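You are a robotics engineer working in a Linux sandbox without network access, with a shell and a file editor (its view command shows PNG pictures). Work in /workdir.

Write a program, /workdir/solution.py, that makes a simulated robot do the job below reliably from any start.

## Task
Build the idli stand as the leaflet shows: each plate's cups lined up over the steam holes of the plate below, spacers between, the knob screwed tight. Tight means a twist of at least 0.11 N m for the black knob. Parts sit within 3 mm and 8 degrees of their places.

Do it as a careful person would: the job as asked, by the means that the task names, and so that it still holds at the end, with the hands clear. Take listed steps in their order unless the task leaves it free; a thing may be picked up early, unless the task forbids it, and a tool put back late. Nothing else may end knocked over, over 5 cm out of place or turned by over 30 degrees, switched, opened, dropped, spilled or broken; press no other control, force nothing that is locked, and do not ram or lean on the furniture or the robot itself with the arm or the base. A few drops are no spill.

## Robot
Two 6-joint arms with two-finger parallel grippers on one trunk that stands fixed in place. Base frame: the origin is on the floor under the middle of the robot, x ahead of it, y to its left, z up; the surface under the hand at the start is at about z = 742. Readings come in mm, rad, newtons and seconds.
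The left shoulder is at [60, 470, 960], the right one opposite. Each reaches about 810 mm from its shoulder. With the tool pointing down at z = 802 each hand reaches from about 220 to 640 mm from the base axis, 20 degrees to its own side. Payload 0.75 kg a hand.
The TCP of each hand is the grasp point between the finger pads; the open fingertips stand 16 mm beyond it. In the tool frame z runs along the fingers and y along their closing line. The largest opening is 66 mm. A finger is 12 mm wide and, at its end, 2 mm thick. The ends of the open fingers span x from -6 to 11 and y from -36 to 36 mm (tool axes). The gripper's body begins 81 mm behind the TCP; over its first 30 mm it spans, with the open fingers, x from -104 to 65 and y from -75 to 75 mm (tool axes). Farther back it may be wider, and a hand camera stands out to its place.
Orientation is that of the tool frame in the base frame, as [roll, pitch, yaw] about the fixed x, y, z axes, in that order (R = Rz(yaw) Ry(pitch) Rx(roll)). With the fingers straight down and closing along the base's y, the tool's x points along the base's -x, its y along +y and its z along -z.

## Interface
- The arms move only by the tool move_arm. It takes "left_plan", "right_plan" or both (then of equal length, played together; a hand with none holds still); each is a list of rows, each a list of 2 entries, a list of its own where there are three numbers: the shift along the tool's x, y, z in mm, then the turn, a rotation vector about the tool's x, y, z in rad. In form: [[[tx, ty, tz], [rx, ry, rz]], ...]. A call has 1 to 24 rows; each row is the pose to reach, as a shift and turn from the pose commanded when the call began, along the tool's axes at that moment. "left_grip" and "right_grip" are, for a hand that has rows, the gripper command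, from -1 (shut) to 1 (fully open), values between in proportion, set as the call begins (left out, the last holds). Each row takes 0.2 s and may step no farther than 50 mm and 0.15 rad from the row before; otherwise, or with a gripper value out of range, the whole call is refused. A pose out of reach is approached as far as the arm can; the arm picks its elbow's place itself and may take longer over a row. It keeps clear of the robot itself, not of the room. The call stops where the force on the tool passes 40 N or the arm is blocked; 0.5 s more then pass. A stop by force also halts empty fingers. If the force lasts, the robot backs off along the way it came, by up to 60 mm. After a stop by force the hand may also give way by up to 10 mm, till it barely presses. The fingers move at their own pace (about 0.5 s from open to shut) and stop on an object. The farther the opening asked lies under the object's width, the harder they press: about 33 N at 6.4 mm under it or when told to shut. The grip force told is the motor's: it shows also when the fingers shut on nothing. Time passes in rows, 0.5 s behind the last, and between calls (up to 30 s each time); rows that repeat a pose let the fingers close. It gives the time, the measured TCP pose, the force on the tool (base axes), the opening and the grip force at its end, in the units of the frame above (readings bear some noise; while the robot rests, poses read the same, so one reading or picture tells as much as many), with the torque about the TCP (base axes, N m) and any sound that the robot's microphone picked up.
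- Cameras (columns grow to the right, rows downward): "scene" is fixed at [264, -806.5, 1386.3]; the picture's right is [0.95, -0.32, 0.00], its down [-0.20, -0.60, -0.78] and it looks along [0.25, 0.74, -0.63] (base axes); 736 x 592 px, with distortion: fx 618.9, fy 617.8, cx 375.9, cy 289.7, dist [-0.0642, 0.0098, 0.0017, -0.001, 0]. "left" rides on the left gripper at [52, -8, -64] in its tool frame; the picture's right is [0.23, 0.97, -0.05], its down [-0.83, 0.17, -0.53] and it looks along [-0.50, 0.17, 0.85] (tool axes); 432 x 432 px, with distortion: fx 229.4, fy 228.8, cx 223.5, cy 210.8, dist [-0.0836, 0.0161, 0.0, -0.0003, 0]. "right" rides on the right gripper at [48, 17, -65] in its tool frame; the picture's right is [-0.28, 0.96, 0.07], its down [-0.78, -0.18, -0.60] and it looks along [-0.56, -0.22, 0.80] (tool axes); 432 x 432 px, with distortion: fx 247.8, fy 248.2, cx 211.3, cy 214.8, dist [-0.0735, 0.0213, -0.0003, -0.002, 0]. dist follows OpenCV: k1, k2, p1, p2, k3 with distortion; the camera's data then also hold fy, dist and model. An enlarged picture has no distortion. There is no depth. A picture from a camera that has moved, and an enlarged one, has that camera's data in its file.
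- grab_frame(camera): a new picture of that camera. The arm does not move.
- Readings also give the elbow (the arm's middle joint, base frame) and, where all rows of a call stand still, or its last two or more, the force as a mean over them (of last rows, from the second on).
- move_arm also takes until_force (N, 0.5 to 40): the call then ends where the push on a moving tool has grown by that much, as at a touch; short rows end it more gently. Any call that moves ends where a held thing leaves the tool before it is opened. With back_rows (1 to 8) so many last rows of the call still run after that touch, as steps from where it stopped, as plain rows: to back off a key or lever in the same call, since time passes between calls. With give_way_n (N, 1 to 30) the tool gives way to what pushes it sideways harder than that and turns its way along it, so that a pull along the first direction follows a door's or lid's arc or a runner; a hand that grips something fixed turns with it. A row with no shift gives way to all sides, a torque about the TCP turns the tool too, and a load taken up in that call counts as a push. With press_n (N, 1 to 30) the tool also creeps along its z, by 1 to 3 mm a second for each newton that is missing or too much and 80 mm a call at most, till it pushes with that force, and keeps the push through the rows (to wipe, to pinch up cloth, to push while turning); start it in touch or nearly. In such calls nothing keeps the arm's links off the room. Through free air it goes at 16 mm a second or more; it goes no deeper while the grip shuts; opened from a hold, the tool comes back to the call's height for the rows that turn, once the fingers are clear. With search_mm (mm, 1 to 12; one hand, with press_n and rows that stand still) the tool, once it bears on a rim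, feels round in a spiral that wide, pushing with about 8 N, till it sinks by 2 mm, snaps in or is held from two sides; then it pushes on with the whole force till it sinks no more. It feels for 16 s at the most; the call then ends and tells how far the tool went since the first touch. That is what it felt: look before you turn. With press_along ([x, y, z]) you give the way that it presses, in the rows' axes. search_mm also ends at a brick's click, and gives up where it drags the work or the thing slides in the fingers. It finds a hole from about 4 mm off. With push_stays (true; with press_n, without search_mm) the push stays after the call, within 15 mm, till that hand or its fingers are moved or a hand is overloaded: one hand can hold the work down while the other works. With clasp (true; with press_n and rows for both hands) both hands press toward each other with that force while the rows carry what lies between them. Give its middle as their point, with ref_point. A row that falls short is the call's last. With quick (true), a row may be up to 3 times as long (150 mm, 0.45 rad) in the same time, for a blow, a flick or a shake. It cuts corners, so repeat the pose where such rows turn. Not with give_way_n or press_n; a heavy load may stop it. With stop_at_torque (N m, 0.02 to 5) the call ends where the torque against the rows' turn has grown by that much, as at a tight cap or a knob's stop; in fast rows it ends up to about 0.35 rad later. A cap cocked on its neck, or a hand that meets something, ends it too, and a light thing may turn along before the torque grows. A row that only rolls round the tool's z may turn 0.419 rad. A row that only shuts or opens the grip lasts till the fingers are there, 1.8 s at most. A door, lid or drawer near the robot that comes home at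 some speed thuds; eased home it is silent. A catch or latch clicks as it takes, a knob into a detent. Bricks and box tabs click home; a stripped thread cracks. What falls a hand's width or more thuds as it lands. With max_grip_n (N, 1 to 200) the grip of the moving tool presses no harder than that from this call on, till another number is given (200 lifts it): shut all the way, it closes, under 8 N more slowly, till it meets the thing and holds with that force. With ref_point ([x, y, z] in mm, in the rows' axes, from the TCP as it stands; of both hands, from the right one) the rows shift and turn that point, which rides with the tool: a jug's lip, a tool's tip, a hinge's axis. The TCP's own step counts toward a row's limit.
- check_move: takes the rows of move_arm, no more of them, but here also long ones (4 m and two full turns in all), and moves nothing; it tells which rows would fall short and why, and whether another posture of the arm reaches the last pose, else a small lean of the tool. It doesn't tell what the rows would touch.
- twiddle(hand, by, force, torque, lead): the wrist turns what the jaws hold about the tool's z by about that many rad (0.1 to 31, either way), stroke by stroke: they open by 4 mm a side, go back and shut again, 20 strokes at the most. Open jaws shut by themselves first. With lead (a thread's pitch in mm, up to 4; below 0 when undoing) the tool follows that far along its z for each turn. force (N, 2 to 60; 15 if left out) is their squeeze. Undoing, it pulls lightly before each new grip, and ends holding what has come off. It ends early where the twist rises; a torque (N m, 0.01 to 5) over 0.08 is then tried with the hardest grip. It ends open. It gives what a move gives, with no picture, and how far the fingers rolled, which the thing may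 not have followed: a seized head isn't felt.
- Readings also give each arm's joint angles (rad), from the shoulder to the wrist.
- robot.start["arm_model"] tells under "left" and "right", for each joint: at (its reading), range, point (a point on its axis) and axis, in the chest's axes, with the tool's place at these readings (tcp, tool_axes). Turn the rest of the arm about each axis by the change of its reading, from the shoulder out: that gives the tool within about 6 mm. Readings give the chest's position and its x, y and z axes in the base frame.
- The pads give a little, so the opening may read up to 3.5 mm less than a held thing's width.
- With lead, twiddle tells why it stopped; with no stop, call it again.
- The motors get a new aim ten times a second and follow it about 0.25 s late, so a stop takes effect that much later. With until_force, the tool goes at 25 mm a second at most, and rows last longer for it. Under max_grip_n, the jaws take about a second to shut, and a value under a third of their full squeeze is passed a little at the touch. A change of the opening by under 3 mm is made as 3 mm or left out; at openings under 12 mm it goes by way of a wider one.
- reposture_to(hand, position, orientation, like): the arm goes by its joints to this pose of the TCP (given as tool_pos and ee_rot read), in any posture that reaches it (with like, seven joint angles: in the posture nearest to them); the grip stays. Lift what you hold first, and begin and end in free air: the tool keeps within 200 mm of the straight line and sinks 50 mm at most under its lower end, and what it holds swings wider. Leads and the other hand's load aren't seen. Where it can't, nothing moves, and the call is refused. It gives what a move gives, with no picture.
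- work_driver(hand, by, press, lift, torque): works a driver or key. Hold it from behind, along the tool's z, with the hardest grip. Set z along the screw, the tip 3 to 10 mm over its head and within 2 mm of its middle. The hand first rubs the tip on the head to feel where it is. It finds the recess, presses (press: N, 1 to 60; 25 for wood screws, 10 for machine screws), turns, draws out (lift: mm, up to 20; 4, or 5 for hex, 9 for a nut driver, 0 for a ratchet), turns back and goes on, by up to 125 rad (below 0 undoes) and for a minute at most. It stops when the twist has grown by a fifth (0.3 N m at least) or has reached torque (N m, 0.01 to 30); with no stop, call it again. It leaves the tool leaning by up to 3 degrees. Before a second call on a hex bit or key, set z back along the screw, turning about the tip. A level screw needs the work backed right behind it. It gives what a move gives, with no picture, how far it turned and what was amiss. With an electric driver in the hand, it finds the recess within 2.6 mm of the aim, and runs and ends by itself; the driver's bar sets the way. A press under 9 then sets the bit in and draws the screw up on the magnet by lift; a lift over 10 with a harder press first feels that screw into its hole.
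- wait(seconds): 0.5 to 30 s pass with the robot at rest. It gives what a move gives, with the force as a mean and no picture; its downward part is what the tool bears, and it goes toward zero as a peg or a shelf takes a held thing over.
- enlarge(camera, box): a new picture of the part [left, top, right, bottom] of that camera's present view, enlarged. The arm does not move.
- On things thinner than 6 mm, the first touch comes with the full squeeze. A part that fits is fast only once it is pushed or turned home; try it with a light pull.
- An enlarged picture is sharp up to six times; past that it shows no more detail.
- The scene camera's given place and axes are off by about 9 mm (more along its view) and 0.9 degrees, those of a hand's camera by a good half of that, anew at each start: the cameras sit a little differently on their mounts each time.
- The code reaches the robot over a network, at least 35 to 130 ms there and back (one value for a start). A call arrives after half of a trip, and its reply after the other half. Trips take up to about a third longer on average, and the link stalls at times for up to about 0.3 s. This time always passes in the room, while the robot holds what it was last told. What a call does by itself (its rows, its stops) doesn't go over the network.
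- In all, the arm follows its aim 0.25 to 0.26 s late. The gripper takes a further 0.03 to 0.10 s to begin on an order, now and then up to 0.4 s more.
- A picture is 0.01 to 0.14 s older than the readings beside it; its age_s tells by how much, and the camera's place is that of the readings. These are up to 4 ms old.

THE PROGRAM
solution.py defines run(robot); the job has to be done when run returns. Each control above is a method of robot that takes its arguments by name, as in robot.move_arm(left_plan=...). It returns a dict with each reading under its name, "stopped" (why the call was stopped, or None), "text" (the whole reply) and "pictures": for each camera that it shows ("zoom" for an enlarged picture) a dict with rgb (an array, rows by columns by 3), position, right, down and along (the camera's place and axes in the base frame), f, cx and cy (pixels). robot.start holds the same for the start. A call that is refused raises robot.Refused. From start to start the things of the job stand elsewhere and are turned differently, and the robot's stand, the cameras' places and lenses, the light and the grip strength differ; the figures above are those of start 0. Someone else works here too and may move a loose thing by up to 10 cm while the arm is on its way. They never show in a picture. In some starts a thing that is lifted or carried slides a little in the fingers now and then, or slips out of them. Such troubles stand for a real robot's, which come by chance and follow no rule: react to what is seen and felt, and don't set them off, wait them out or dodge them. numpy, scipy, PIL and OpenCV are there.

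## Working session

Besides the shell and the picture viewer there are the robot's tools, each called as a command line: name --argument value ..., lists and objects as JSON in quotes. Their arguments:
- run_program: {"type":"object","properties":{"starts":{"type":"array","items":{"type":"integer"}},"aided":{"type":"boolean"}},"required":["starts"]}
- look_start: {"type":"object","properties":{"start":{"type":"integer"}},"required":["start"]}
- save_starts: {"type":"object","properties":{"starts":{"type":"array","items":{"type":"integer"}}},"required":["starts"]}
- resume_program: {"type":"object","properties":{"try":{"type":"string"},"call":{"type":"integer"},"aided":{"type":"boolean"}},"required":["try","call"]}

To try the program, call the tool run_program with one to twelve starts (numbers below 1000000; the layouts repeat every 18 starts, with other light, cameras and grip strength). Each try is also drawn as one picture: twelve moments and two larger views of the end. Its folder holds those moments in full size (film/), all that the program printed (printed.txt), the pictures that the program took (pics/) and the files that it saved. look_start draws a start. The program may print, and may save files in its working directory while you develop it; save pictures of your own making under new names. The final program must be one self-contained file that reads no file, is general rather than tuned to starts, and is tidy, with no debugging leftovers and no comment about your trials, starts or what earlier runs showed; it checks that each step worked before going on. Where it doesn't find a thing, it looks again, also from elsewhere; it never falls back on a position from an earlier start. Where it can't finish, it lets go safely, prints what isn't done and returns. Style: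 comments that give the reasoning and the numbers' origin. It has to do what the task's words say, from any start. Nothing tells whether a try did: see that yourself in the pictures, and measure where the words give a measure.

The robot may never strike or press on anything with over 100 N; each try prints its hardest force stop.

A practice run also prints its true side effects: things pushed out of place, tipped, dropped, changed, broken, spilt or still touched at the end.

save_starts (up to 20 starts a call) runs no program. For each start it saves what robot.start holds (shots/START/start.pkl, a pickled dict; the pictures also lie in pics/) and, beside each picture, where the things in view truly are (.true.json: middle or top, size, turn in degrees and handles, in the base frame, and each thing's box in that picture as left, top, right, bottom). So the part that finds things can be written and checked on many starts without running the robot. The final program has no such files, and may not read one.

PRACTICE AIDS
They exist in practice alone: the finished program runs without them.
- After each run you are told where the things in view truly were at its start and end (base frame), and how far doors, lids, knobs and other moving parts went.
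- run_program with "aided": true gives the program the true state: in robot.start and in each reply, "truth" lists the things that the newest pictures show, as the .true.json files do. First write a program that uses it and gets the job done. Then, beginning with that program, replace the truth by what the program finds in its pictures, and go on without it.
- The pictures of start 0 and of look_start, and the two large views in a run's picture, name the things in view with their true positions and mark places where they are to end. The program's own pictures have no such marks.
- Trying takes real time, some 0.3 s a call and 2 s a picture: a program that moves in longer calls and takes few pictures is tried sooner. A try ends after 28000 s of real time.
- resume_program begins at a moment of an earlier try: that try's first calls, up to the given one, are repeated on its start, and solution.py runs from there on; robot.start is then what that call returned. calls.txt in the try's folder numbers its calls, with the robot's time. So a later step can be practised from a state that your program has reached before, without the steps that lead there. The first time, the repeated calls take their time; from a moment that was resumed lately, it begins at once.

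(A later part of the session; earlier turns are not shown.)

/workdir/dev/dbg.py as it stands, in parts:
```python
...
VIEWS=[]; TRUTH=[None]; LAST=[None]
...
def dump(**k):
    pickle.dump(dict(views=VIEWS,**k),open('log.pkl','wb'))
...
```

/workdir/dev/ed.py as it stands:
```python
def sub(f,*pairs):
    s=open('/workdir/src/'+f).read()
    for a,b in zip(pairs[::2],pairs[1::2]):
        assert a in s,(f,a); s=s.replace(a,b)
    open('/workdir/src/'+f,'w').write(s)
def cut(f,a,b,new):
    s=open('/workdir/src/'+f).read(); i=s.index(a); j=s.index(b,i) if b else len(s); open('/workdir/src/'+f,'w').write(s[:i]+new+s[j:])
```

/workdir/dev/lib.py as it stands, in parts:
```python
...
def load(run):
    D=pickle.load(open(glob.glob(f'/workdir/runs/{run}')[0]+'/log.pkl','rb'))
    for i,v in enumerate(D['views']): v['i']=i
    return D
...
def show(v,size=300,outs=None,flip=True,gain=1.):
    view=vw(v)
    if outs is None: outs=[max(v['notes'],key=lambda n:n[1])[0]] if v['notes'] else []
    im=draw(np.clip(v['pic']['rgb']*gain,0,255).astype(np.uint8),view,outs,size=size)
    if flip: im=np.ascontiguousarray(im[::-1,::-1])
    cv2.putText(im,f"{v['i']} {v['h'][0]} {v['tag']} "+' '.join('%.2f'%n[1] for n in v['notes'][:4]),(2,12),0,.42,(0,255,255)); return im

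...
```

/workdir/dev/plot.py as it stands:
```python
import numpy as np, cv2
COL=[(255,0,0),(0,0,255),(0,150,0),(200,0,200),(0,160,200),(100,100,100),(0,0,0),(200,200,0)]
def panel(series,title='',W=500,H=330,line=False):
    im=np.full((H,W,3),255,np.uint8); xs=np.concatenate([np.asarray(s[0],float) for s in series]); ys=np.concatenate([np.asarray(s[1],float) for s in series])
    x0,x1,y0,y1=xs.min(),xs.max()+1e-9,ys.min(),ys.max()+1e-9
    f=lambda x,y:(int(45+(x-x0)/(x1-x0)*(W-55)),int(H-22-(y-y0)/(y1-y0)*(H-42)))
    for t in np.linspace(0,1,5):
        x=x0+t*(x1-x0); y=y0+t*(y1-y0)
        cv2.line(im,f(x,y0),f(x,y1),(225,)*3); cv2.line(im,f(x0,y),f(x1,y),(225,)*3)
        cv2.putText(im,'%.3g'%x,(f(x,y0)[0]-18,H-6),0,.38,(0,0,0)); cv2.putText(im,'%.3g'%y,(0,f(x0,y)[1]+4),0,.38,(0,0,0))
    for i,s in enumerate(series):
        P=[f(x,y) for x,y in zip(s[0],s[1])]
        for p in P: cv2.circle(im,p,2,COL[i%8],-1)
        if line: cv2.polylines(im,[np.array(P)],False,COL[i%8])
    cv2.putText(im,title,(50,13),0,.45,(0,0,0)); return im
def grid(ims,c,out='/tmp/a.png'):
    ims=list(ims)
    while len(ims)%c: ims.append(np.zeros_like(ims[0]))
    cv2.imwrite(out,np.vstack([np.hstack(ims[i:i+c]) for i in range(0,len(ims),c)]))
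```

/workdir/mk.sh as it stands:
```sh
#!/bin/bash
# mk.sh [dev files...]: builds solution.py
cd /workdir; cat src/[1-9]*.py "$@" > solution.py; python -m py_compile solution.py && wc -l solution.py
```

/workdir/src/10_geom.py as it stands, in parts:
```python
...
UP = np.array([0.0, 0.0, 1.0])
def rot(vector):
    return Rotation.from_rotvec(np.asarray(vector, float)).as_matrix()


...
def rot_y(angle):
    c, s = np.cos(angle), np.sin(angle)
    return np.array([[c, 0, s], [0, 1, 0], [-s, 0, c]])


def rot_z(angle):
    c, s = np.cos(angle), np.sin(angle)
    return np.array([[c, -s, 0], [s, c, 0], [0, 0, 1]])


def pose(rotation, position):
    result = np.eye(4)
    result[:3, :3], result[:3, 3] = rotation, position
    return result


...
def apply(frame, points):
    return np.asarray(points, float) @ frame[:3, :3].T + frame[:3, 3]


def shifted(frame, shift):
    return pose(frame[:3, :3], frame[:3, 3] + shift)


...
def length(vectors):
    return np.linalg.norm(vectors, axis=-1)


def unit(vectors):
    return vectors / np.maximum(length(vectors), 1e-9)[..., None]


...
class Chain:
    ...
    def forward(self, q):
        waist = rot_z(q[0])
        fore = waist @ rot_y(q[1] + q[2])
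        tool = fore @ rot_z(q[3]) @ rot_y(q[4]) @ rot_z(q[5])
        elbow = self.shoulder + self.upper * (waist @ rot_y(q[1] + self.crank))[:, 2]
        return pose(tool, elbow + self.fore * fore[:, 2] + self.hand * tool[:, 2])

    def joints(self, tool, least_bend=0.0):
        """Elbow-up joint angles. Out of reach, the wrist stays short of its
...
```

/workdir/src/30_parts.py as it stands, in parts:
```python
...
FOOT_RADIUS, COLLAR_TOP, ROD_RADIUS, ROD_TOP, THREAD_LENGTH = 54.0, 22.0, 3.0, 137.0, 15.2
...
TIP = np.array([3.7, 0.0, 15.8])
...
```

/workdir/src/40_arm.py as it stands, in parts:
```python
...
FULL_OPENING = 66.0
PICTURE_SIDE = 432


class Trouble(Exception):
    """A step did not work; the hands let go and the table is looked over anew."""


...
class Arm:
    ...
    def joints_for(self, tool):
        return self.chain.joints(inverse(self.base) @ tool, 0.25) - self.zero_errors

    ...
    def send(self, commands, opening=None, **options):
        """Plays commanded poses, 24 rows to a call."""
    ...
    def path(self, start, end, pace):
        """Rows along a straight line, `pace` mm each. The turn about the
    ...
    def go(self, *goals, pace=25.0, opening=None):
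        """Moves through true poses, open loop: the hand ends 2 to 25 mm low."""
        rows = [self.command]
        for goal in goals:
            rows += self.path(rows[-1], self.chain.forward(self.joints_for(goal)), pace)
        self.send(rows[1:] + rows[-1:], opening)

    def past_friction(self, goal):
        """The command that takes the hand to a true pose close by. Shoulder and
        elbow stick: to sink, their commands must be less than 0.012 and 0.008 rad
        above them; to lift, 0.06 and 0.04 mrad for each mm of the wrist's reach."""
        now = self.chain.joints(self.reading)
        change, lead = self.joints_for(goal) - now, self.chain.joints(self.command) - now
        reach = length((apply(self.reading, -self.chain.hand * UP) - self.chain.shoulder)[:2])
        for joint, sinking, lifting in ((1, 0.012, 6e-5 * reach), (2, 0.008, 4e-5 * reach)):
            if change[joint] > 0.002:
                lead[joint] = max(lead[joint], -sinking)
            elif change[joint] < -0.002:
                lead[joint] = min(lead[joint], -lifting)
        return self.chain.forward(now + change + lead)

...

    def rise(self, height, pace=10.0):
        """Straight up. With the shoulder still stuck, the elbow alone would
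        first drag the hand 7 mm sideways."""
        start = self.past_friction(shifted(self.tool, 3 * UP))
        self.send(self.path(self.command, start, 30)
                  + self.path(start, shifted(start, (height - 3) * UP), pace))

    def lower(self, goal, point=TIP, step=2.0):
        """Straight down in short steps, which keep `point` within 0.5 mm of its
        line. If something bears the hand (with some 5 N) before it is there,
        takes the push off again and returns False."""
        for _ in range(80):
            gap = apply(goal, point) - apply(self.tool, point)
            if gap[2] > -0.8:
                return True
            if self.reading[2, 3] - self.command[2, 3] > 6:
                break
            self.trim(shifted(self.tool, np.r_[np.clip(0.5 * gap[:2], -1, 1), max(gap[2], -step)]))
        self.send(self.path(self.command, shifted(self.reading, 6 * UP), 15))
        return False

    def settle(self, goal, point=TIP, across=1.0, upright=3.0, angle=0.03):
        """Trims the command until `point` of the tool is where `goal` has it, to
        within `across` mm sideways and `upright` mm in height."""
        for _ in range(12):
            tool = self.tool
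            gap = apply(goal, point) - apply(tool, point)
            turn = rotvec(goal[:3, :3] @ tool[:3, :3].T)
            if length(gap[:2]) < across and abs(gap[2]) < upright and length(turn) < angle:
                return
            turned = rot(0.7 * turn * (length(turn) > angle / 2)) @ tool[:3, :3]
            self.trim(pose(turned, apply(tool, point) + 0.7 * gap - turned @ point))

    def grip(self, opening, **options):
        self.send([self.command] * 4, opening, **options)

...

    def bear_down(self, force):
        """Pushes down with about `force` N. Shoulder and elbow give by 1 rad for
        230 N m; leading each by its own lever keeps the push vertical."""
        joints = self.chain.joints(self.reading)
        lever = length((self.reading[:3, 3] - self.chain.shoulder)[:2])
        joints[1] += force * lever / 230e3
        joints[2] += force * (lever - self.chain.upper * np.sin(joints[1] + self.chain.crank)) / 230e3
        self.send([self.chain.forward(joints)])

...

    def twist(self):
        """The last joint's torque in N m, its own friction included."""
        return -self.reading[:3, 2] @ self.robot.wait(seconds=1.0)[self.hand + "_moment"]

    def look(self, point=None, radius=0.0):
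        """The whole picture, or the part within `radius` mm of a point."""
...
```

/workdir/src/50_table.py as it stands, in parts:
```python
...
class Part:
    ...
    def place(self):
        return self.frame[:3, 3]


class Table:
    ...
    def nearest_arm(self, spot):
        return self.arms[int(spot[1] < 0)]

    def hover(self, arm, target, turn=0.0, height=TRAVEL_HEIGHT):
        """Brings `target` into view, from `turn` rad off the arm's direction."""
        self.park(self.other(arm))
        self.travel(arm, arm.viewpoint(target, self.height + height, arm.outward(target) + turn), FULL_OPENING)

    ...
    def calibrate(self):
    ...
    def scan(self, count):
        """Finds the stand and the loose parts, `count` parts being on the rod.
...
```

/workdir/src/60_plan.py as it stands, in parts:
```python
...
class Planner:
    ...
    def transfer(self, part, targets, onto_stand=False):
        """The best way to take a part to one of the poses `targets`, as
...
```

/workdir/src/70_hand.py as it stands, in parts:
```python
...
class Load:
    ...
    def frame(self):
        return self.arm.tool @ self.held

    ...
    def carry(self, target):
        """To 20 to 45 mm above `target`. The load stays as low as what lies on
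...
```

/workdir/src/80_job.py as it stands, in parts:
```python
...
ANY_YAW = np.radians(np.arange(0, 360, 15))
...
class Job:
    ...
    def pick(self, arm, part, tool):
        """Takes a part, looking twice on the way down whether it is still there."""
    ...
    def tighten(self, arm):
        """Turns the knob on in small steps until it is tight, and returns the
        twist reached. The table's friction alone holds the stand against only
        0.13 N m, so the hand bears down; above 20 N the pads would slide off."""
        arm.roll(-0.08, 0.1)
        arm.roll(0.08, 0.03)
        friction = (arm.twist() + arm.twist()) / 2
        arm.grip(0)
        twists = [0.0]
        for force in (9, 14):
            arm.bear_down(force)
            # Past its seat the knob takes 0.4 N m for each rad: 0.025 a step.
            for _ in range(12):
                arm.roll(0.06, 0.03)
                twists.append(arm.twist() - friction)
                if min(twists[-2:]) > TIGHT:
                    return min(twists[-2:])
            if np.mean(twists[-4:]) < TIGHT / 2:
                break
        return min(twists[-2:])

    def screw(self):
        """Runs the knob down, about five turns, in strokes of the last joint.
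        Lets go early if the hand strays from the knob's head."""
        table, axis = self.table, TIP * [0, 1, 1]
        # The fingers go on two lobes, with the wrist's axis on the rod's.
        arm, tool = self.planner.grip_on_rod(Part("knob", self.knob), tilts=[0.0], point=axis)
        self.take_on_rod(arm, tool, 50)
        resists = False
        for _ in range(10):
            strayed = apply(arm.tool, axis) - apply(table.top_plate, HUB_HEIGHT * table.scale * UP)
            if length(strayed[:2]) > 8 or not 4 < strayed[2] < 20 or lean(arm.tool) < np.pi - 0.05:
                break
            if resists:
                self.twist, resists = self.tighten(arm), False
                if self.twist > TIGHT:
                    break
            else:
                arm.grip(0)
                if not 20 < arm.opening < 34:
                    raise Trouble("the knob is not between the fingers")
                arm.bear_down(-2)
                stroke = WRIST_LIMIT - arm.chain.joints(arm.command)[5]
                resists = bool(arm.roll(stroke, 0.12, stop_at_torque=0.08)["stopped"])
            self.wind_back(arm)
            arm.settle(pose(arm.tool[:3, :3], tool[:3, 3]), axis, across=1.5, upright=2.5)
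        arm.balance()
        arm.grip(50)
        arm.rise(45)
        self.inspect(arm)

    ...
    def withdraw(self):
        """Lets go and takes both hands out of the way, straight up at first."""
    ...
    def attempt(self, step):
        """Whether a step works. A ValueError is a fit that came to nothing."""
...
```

```bash
cd /workdir/dev && cat > /tmp/e.py <<'EOF'
import sys; sys.path.insert(0,'/workdir/dev')
from ed import *
cut('40_arm.py','    def past_friction(','    def rise(','''    def friction_band(self):
        """Shoulder and elbow stick while their commands lead them by an angle
        between these two; the arm's weight shifts the band with the reach."""
        reach = length((apply(self.reading, -self.chain.hand * UP) - self.chain.shoulder)[:2])
        return -reach * LIFTING_LEAD, -SINKING_LEAD

    def past_friction(self, goal, point=TIP):
        """The command that takes `point` of the tool to where a true pose close by
        has it. Reversing the shoulder or elbow is good to only 3 mm, so the hand
        leans by up to 0.012 rad where that lets both of them go on sinking."""
        now, pivot = self.chain.joints(self.reading), apply(goal, point)
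        leaned = rot(rot_z(now[0]) @ [0, 0.012, 0]) @ goal[:3, :3]
        shares = np.linspace(-1, 1, 21)[:, None]
        changes = (1 - shares) * self.joints_for(goal) - now \\
            + shares * self.joints_for(pose(leaned, pivot - leaned @ point))
        change = changes[np.argmin(np.maximum(-changes[:, 1:3], 0).sum(axis=1) + 0.002 * np.abs(shares[:, 0]))]
        lead = self.chain.joints(self.command) - now
        for joint, lifting, sinking in zip((1, 2), *self.friction_band()):
            if change[joint] > 0.002:
                lead[joint] = max(lead[joint], sinking)
            elif change[joint] < -0.002:
                lead[joint] = min(lead[joint], lifting)
        return self.chain.forward(now + change + lead)

    def trim(self, goal, point):
        self.send(self.path(self.command, self.past_friction(goal, point), 15))

''')
sub('40_arm.py','max(gap[2], -step)]))','max(gap[2], -step)]), point)','0.7 * gap - turned @ point))','0.7 * gap - turned @ point), point)',
'''PICTURE_SIDE = 432
''','''PICTURE_SIDE = 432
# Shoulder and elbow, from their readings after slow moves: how far (rad) the
# commands stay above the joints while these sink, how far for each mm of the
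# wrist's reach while they lift, and their stiffness in N mm per rad.
SINKING_LEAD, LIFTING_LEAD, STIFFNESS = np.array([0.009, 0.004]), np.array([6.8e-5, 2.6e-5]), 230e3
''')
cut('40_arm.py','    def bear_down(','    def twist(','''    def lead_by(self, leads):
        self.send([self.chain.forward(self.chain.joints(self.reading) + np.r_[0, leads, 0, 0, 0])])

    def bear_down(self, force):
        """Pushes down with about `force` N. Leading shoulder and elbow each by
        its own lever keeps the push vertical."""
        lever = length((self.reading[:3, 3] - self.chain.shoulder)[:2])
        upper = self.chain.upper * np.sin(self.chain.joints(self.reading)[1] + self.chain.crank)
        self.lead_by(force * np.array([lever, lever - upper]) / STIFFNESS - SINKING_LEAD)

    def balance(self):
        """At the edge of the friction band the hand would creep whenever it rolls."""
        self.lead_by(np.mean(self.friction_band(), axis=0))

''')
sub('80_job.py','''                arm.bear_down(-2)
''','''                # Unless the hand follows the knob down, the thread lifts the stand.
                arm.bear_down(5)
''','for force in (9, 14):','for force in (12, 17):')
EOF
python /tmp/e.py; cat > /tmp/p.py <<'EOF'
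import sys; sys.path.insert(0,'/workdir/dev')
from lib import *
L=[]
for r,ii in (('025_start13',[197,199,200,201,203]),('025_start5',[164,165]),('025_start8',[241,242,243])):
    V=load(r)['views']; L+=[show(V[i],280) for i in ii]
grid(L,5)
EOF
python /tmp/p.py
```

```text
(no output)
```

View /tmp/a.png

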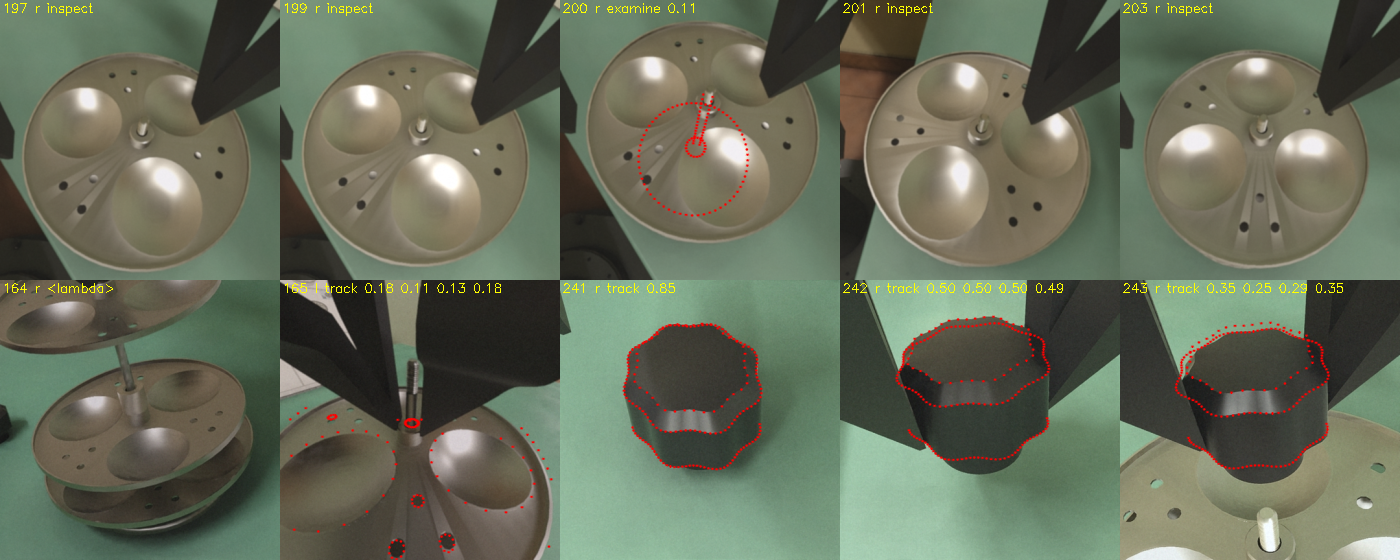

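```bash
cd /workdir && cat > dev/e12.py <<'EOF'
def run(robot):
    J=Job(robot); T=J.table
    rng=np.random.default_rng(int(robot.start['left_tool_pos'][0]*10))
    try:
        T.calibrate(); T.scan(0)
        small=[p for p in T.parts if p.kind!='plate']; plates=[p for p in T.parts if p.kind=='plate']
        for i,p in enumerate(small):
            q=sorted(plates,key=lambda q:length(q.place-p.place))[int(rng.random()<.4)]
            spot=q.place[:2]+rng.uniform(-40,40,2) if rng.random()<(.8 if p.kind=='spacer' else .4) else p.place[:2]+[15,0]
            plan=J.planner.transfer(p,[pose(rot_z(y),np.r_[spot,T.height+rng.uniform(50,130)]) for y in ANY_YAW])
            if plan is None: continue
            def f():
                arm,tool,target=plan; J.pick(arm,p,tool); J.load.carry(target)
                if p.kind=='knob':
                    t=arm.tool; arm.go(shifted(t@pose(rot_y(-rng.uniform(.5,.9)),np.zeros(3)),25*UP))
                arm.grip(44); print('dropped',p.kind,J.load.frame[:3,3]); J.load=None
            J.attempt(f); J.load=None; J.attempt(J.withdraw)
        p=min(plates,key=lambda q:length(q.place-T.stand.place))
        off=unit(p.place-T.stand.place)*[1,1,0]*rng.uniform(10,50)
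        plan=J.planner.transfer(p,[pose(rot_z(y),T.stand.place+off+ROD_TOP*T.scale*UP) for y in ANY_YAW],onto_stand=True)
        def look_all(kinds):
            for t in robot.grab_frame(camera='scene')['truth']:
                if t['name'].split()[-1] in kinds and (t['name'][-5:]!='plate' or t['tilt']>2):
                    c=np.array(t['centre']); print(t['name'],c-T.height*UP,t['yaw'],t['tilt'])
                    for turn in (0,.8,-.8):
                        arm=T.nearest_arm(c); T.hover(arm,c,turn)
                        for r in ((50,24) if 'knob' in kinds else (110,)): arm.look(c+np.r_[rng.uniform(-.3,.3,2)*(r-20),0],r,tag=t['name'].split()[-1]+str(r)); VIEWS[-1]['true']=t
        look_all(('spacer','knob'))
        if plan:
            arm,tool,target=plan; J.pick(arm,p,tool); J.load.carry(target); arm.grip(44); print('dropped plate',J.load.frame[:3,3]-T.stand.place); J.load=None; J.withdraw()
            look_all(('plate',))
        J.withdraw()
    except BaseException: traceback.print_exc(file=__import__('sys').stdout)
    dump(scale=T.scale,table=T.height,start=robot.start,arms=[(a.zero_errors,a.base,a.mount,a.command) for a in T.arms])
    print('\n'*30+' '*2500)
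EOF
./mk.sh dev/dbg.py dev/dbg2.py dev/e12.py
```

```text
1789 solution.py
```

run_program --starts '[3,7,9,13,5,2]' --aided true

```text
start 3: the program ran to its end; ended at 205 s after 169 calls; force stops 0; side effects: wr idli spacer3 was dropped, not set down; picture: runs/026_start3/film.png
truly, at the start (base frame, mm): idli stand foot middle [453.0, -14.0, 812.0], turned -97.0 degrees; idli plate middle [537.0, 146.0, 755.0], turned -86.0 degrees; steel spacer middle [311.0, -22.0, 753.0], turned -125.0 degrees; idli plate middle [545.0, -231.0, 755.0], turned -62.0 degrees; steel spacer middle [408.0, 62.0, 753.0], turned -108.0 degrees; idli plate middle [384.0, 205.0, 755.0], turned 17.0 degrees; steel spacer middle [305.0, -125.0, 753.0], turned -77.0 degrees; idli plate middle [349.0, -376.0, 755.0], turned -82.0 degrees; black knob middle [387.0, -173.0, 758.0], turned -56.0 degrees
truly, at the end (base frame, mm):

start 7: the program ran to its end; ended at 257 s after 229 calls; force stops 0; side effects: none; picture: runs/026_start7/film.png
truly, at the start (base frame, mm): idli stand foot middle [519.0, -69.0, 805.0], turned -81.0 degrees; idli plate middle [548.0, 111.0, 749.0], turned -120.0 degrees; steel spacer middle [335.0, -6.0, 747.0], turned -98.0 degrees; idli plate middle [517.0, -274.0, 749.0], turned -41.0 degrees; steel spacer middle [398.0, -66.0, 747.0], turned -51.0 degrees; idli plate middle [389.0, 193.0, 749.0], turned -9.0 degrees; steel spacer middle [331.0, -126.0, 747.0], turned -139.0 degrees; idli plate middle [414.0, -442.0, 749.0], turned -95.0 degrees; black knob middle [362.0, -206.0, 752.0], turned -132.0 degrees; leaflet middle [795.0, -235.0, 866.0], turned -108.0 degrees
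truly, at the end (base frame, mm): idli stand foot middle [519.0, -69.0, 805.0], turned -81.0 degrees; idli plate middle [551.0, 17.0, 749.0], turned -125.0 degrees; steel spacer middle [337.0, -111.0, 747.0], turned -123.0 degrees; idli plate middle [518.0, -274.0, 749.0], turned -40.0 degrees; steel spacer middle [254.0, -310.0, 747.0], turned -177.0 degrees; idli plate middle [389.0, 193.0, 749.0], turned -9.0 degrees; steel spacer middle [395.0, -270.0, 747.0], turned 14.0 degrees; idli plate middle [414.0, -442.0, 749.0], turned -95.0 degrees; black knob middle [367.0, -470.0, 763.0], turned -15.0 degrees

start 9: the program ran to its end; ended at 243 s after 205 calls; force stops 0; side effects: none; picture: runs/026_start9/film.png
truly, at the start (base frame, mm): idli stand foot middle [481.0, -43.0, 803.0], turned -109.0 degrees; idli plate middle [548.0, 136.0, 745.0], turned -69.0 degrees; steel spacer middle [315.0, 46.0, 743.0], turned -135.0 degrees; idli plate middle [542.0, -238.0, 745.0], turned -54.0 degrees; steel spacer middle [337.0, -93.0, 743.0], turned -156.0 degrees; idli plate middle [379.0, 219.0, 745.0], turned 6.0 degrees; steel spacer middle [320.0, -175.0, 743.0], turned -70.0 degrees; idli plate middle [399.0, -334.0, 745.0], turned -79.0 degrees; black knob middle [394.0, -127.0, 748.0], turned 140.0 degrees
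truly, at the end (base frame, mm): idli stand foot middle [481.0, -44.0, 803.0], turned -109.0 degrees; idli plate middle [494.0, -37.0, 758.0], turned -95.0 degrees; steel spacer middle [304.0, -35.0, 743.0], turned -134.0 degrees; idli plate middle [542.0, -238.0, 745.0], turned -54.0 degrees; steel spacer middle [337.0, -159.0, 743.0], turned 162.0 degrees; idli plate middle [379.0, 219.0, 745.0], turned 6.0 degrees; steel spacer middle [519.0, -351.0, 743.0], turned -48.0 degrees; idli plate middle [399.0, -334.0, 745.0], turned -79.0 degrees; black knob middle [429.0, -106.0, 749.0], turned 52.0 degrees

start 13: the program ran to its end; ended at 192 s after 170 calls; force stops 0; side effects: wr idli spacer3 was dropped, not set down; picture: runs/026_start13/film.png
truly, at the start (base frame, mm): idli stand foot middle [511.0, -93.0, 805.0], turned -97.0 degrees; idli plate middle [566.0, 124.0, 749.0], turned -77.0 degrees; steel spacer middle [477.0, -7.0, 747.0], turned -76.0 degrees; idli plate middle [509.0, -305.0, 749.0], turned -59.0 degrees; steel spacer middle [443.0, 17.0, 747.0], turned -176.0 degrees; idli plate middle [369.0, 189.0, 749.0], turned -7.0 degrees; steel spacer middle [370.0, -261.0, 747.0], turned -58.0 degrees; idli plate middle [378.0, -397.0, 749.0], turned -79.0 degrees; black knob middle [323.0, -115.0, 752.0], turned 161.0 degrees
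truly, at the end (base frame, mm): idli stand foot middle [511.0, -93.0, 805.0], turned -97.0 degrees; idli plate middle [566.0, 124.0, 749.0], turned -77.0 degrees; steel spacer middle [572.0, 166.0, 757.0], turned -54.0 degrees; idli plate middle [509.0, -305.0, 749.0], turned -59.0 degrees; steel spacer middle [384.0, 32.0, 747.0], turned -178.0 degrees; idli plate middle [369.0, 189.0, 749.0], turned -7.0 degrees; steel spacer middle [365.0, -436.0, 749.0], turned -70.0 degrees; idli plate middle [378.0, -397.0, 749.0], turned -79.0 degrees

start 5: the program ran to its end; ended at 357 s after 304 calls; force stops 0; side effects: wr idli spacer3 was dropped, not set down; picture: runs/026_start5/film.png
truly, at the start (base frame, mm): idli stand foot middle [524.0, -23.0, 805.0], turned -94.0 degrees; idli plate middle [542.0, 146.0, 747.0], turned -121.0 degrees; steel spacer middle [309.0, 101.0, 745.0], turned -46.0 degrees; idli plate middle [615.0, -209.0, 747.0], turned -17.0 degrees; steel spacer middle [442.0, 34.0, 745.0], turned -50.0 degrees; idli plate middle [443.0, 339.0, 747.0], turned -25.0 degrees; steel spacer middle [301.0, -175.0, 745.0], turned -35.0 degrees; idli plate middle [393.0, -318.0, 747.0], turned -83.0 degrees; black knob middle [438.0, -38.0, 750.0], turned 170.0 degrees
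truly, at the end (base frame, mm):

start 2: the program ran to its end; ended at 184 s after 154 calls; force stops 0; side effects: wr idli spacer1 was dropped, not set down; picture: runs/026_start2/film.png
truly, at the start (base frame, mm): idli stand foot middle [434.0, 27.0, 805.0], turned -97.0 degrees; idli plate middle [502.0, 210.0, 748.0], turned -94.0 degrees; steel spacer middle [346.0, 157.0, 746.0], turned 97.0 degrees; idli plate middle [465.0, -170.0, 748.0], turned -27.0 degrees; steel spacer middle [278.0, 67.0, 746.0], turned -84.0 degrees; idli plate middle [363.0, 339.0, 748.0], turned -14.0 degrees; steel spacer middle [332.0, -162.0, 746.0], turned -104.0 degrees; idli plate middle [366.0, -333.0, 748.0], turned -74.0 degrees; black knob middle [320.0, -83.0, 751.0], turned 75.0 degrees
truly, at the end (base frame, mm): idli stand foot middle [434.0, 27.0, 805.0], turned -97.0 degrees; idli plate middle [502.0, 210.0, 748.0], turned -94.0 degrees; steel spacer middle [482.0, 247.0, 748.0], turned 161.0 degrees; idli plate middle [465.0, -170.0, 748.0], turned -27.0 degrees; steel spacer middle [255.0, -16.0, 746.0], turned -82.0 degrees; idli plate middle [363.0, 339.0, 748.0], turned -14.0 degrees; steel spacer middle [346.0, -181.0, 746.0], turned -128.0 degrees; idli plate middle [366.0, -333.0, 748.0], turned -74.0 degrees; black knob middle [-65.0, -161.0, 60.0], turned 130.0 degrees
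```

```bash
cd /workdir && for s in 3 7 9 13 5 2; do echo "== $s"; grep -E '^dropped|^steel|^black|^idli|Trouble|Error' runs/026_start$s/printed.txt | sed 's/  */ /g; s/\.[0-9][0-9]*//g' | cut -c1-130 | tr '\n' ';'; echo; done; cat > /tmp/p.py <<'EOF'
import sys; sys.path.insert(0,'/workdir/dev')
from lib import *
L=[]
for s in (3,7,9,13,5,2):
    V=load(f'026_start{s}')['views']
    K=[v for v in V if v['tag']=='knob24' and v['true']['tilt']>5 and v['true']['centre'][2]>700]; S=[v for v in V if v['tag']=='spacer24' and v['true']['tilt']>3][::3]; P=[v for v in V if v['tag']=='plate110'][:1]
    L+=[show(v,200) for v in K[:2]+S+P]
grid(L[:21],7)
EOF
python /tmp/p.py
```

```text
== 3
dropped spacer [417 228 856];dropped spacer [520 124 882 ];dropped spacer [ 308 -135 846 ];dropped knob [ 399 -168 906 ];dropped plate [ 18 39 176];
== 7
dropped spacer [406 -69 896];dropped spacer [346 -12 867];dropped knob [ 428 -464 903];dropped spacer [ 482 -273 844];steel spacer [ 337. -111. 7] -123 0;steel spacer [ 254. -310. 7] -177 0;steel spacer [ 395. -270. 7] 14 90;black knob [ 367. -470. 23] -15 180;dropped plate [ 2 36 176];idli plate [551. 17. 9] -125 180;
== 9
dropped knob [ 412 -124 883];dropped spacer [ 347 -103 825];Trouble: a spacer is not where it was.;dropped spacer [ 550 -264 849];steel spacer [304. -35. 6] -134 0;steel spacer [ 337. -159. 6] 162 0;steel spacer [ 519. -351. 6] -48 90;black knob [434. -99. 12] 134 90;dropped plate [ 4 22 179. ];idli plate [494. -37. 21] -95 13;
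== 13
Trouble: a spacer is not where it was.;dropped spacer [566 162 851];dropped knob [ 336 -112 886];dropped spacer [ 381 -431 894];steel spacer [572. 166. 16] -54 0;steel spacer [384. 32. 6] -178 0;steel spacer [ 365. -436. 8] -70 90;black knob [ 27. -226. -681] -96 180; raise Trouble(f"the {self.hand} arm did not finish a move ({reason})");<run_path>.Trouble: the right arm did not finish a move (out of reach);
== 5
dropped spacer [551 133 854];dropped knob [458 -27 880];Trouble: a spacer is not where it was.;dropped spacer [ 427 -284 860];steel spacer [288. 24. 6] -49 0;steel spacer [585. 119. 11] -156 120;steel spacer [ 426. -289. 17] -64 0;black knob [ 483. -204. 12] -142 90;dropped plate [ 0 33 177];
== 2
Trouble: the right arm did not finish a move (stopped in row 4 (right hand): the held thing left the tool; the commanded pose is n;dropped knob [339 -74 874];Trouble: a spacer is not where it was.;dropped spacer [466 232 857];steel spacer [482. 247. 9] 161 90;steel spacer [255. -16. 7] -82 0;steel spacer [ 346. -181. 7] -128 90;black knob [ -65. -161. -678] 130 90; raise Trouble(f"the {self.hand} arm did not finish a move ({reason})");<run_path>.Trouble: the right arm did not finish a move (out of reach);
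```

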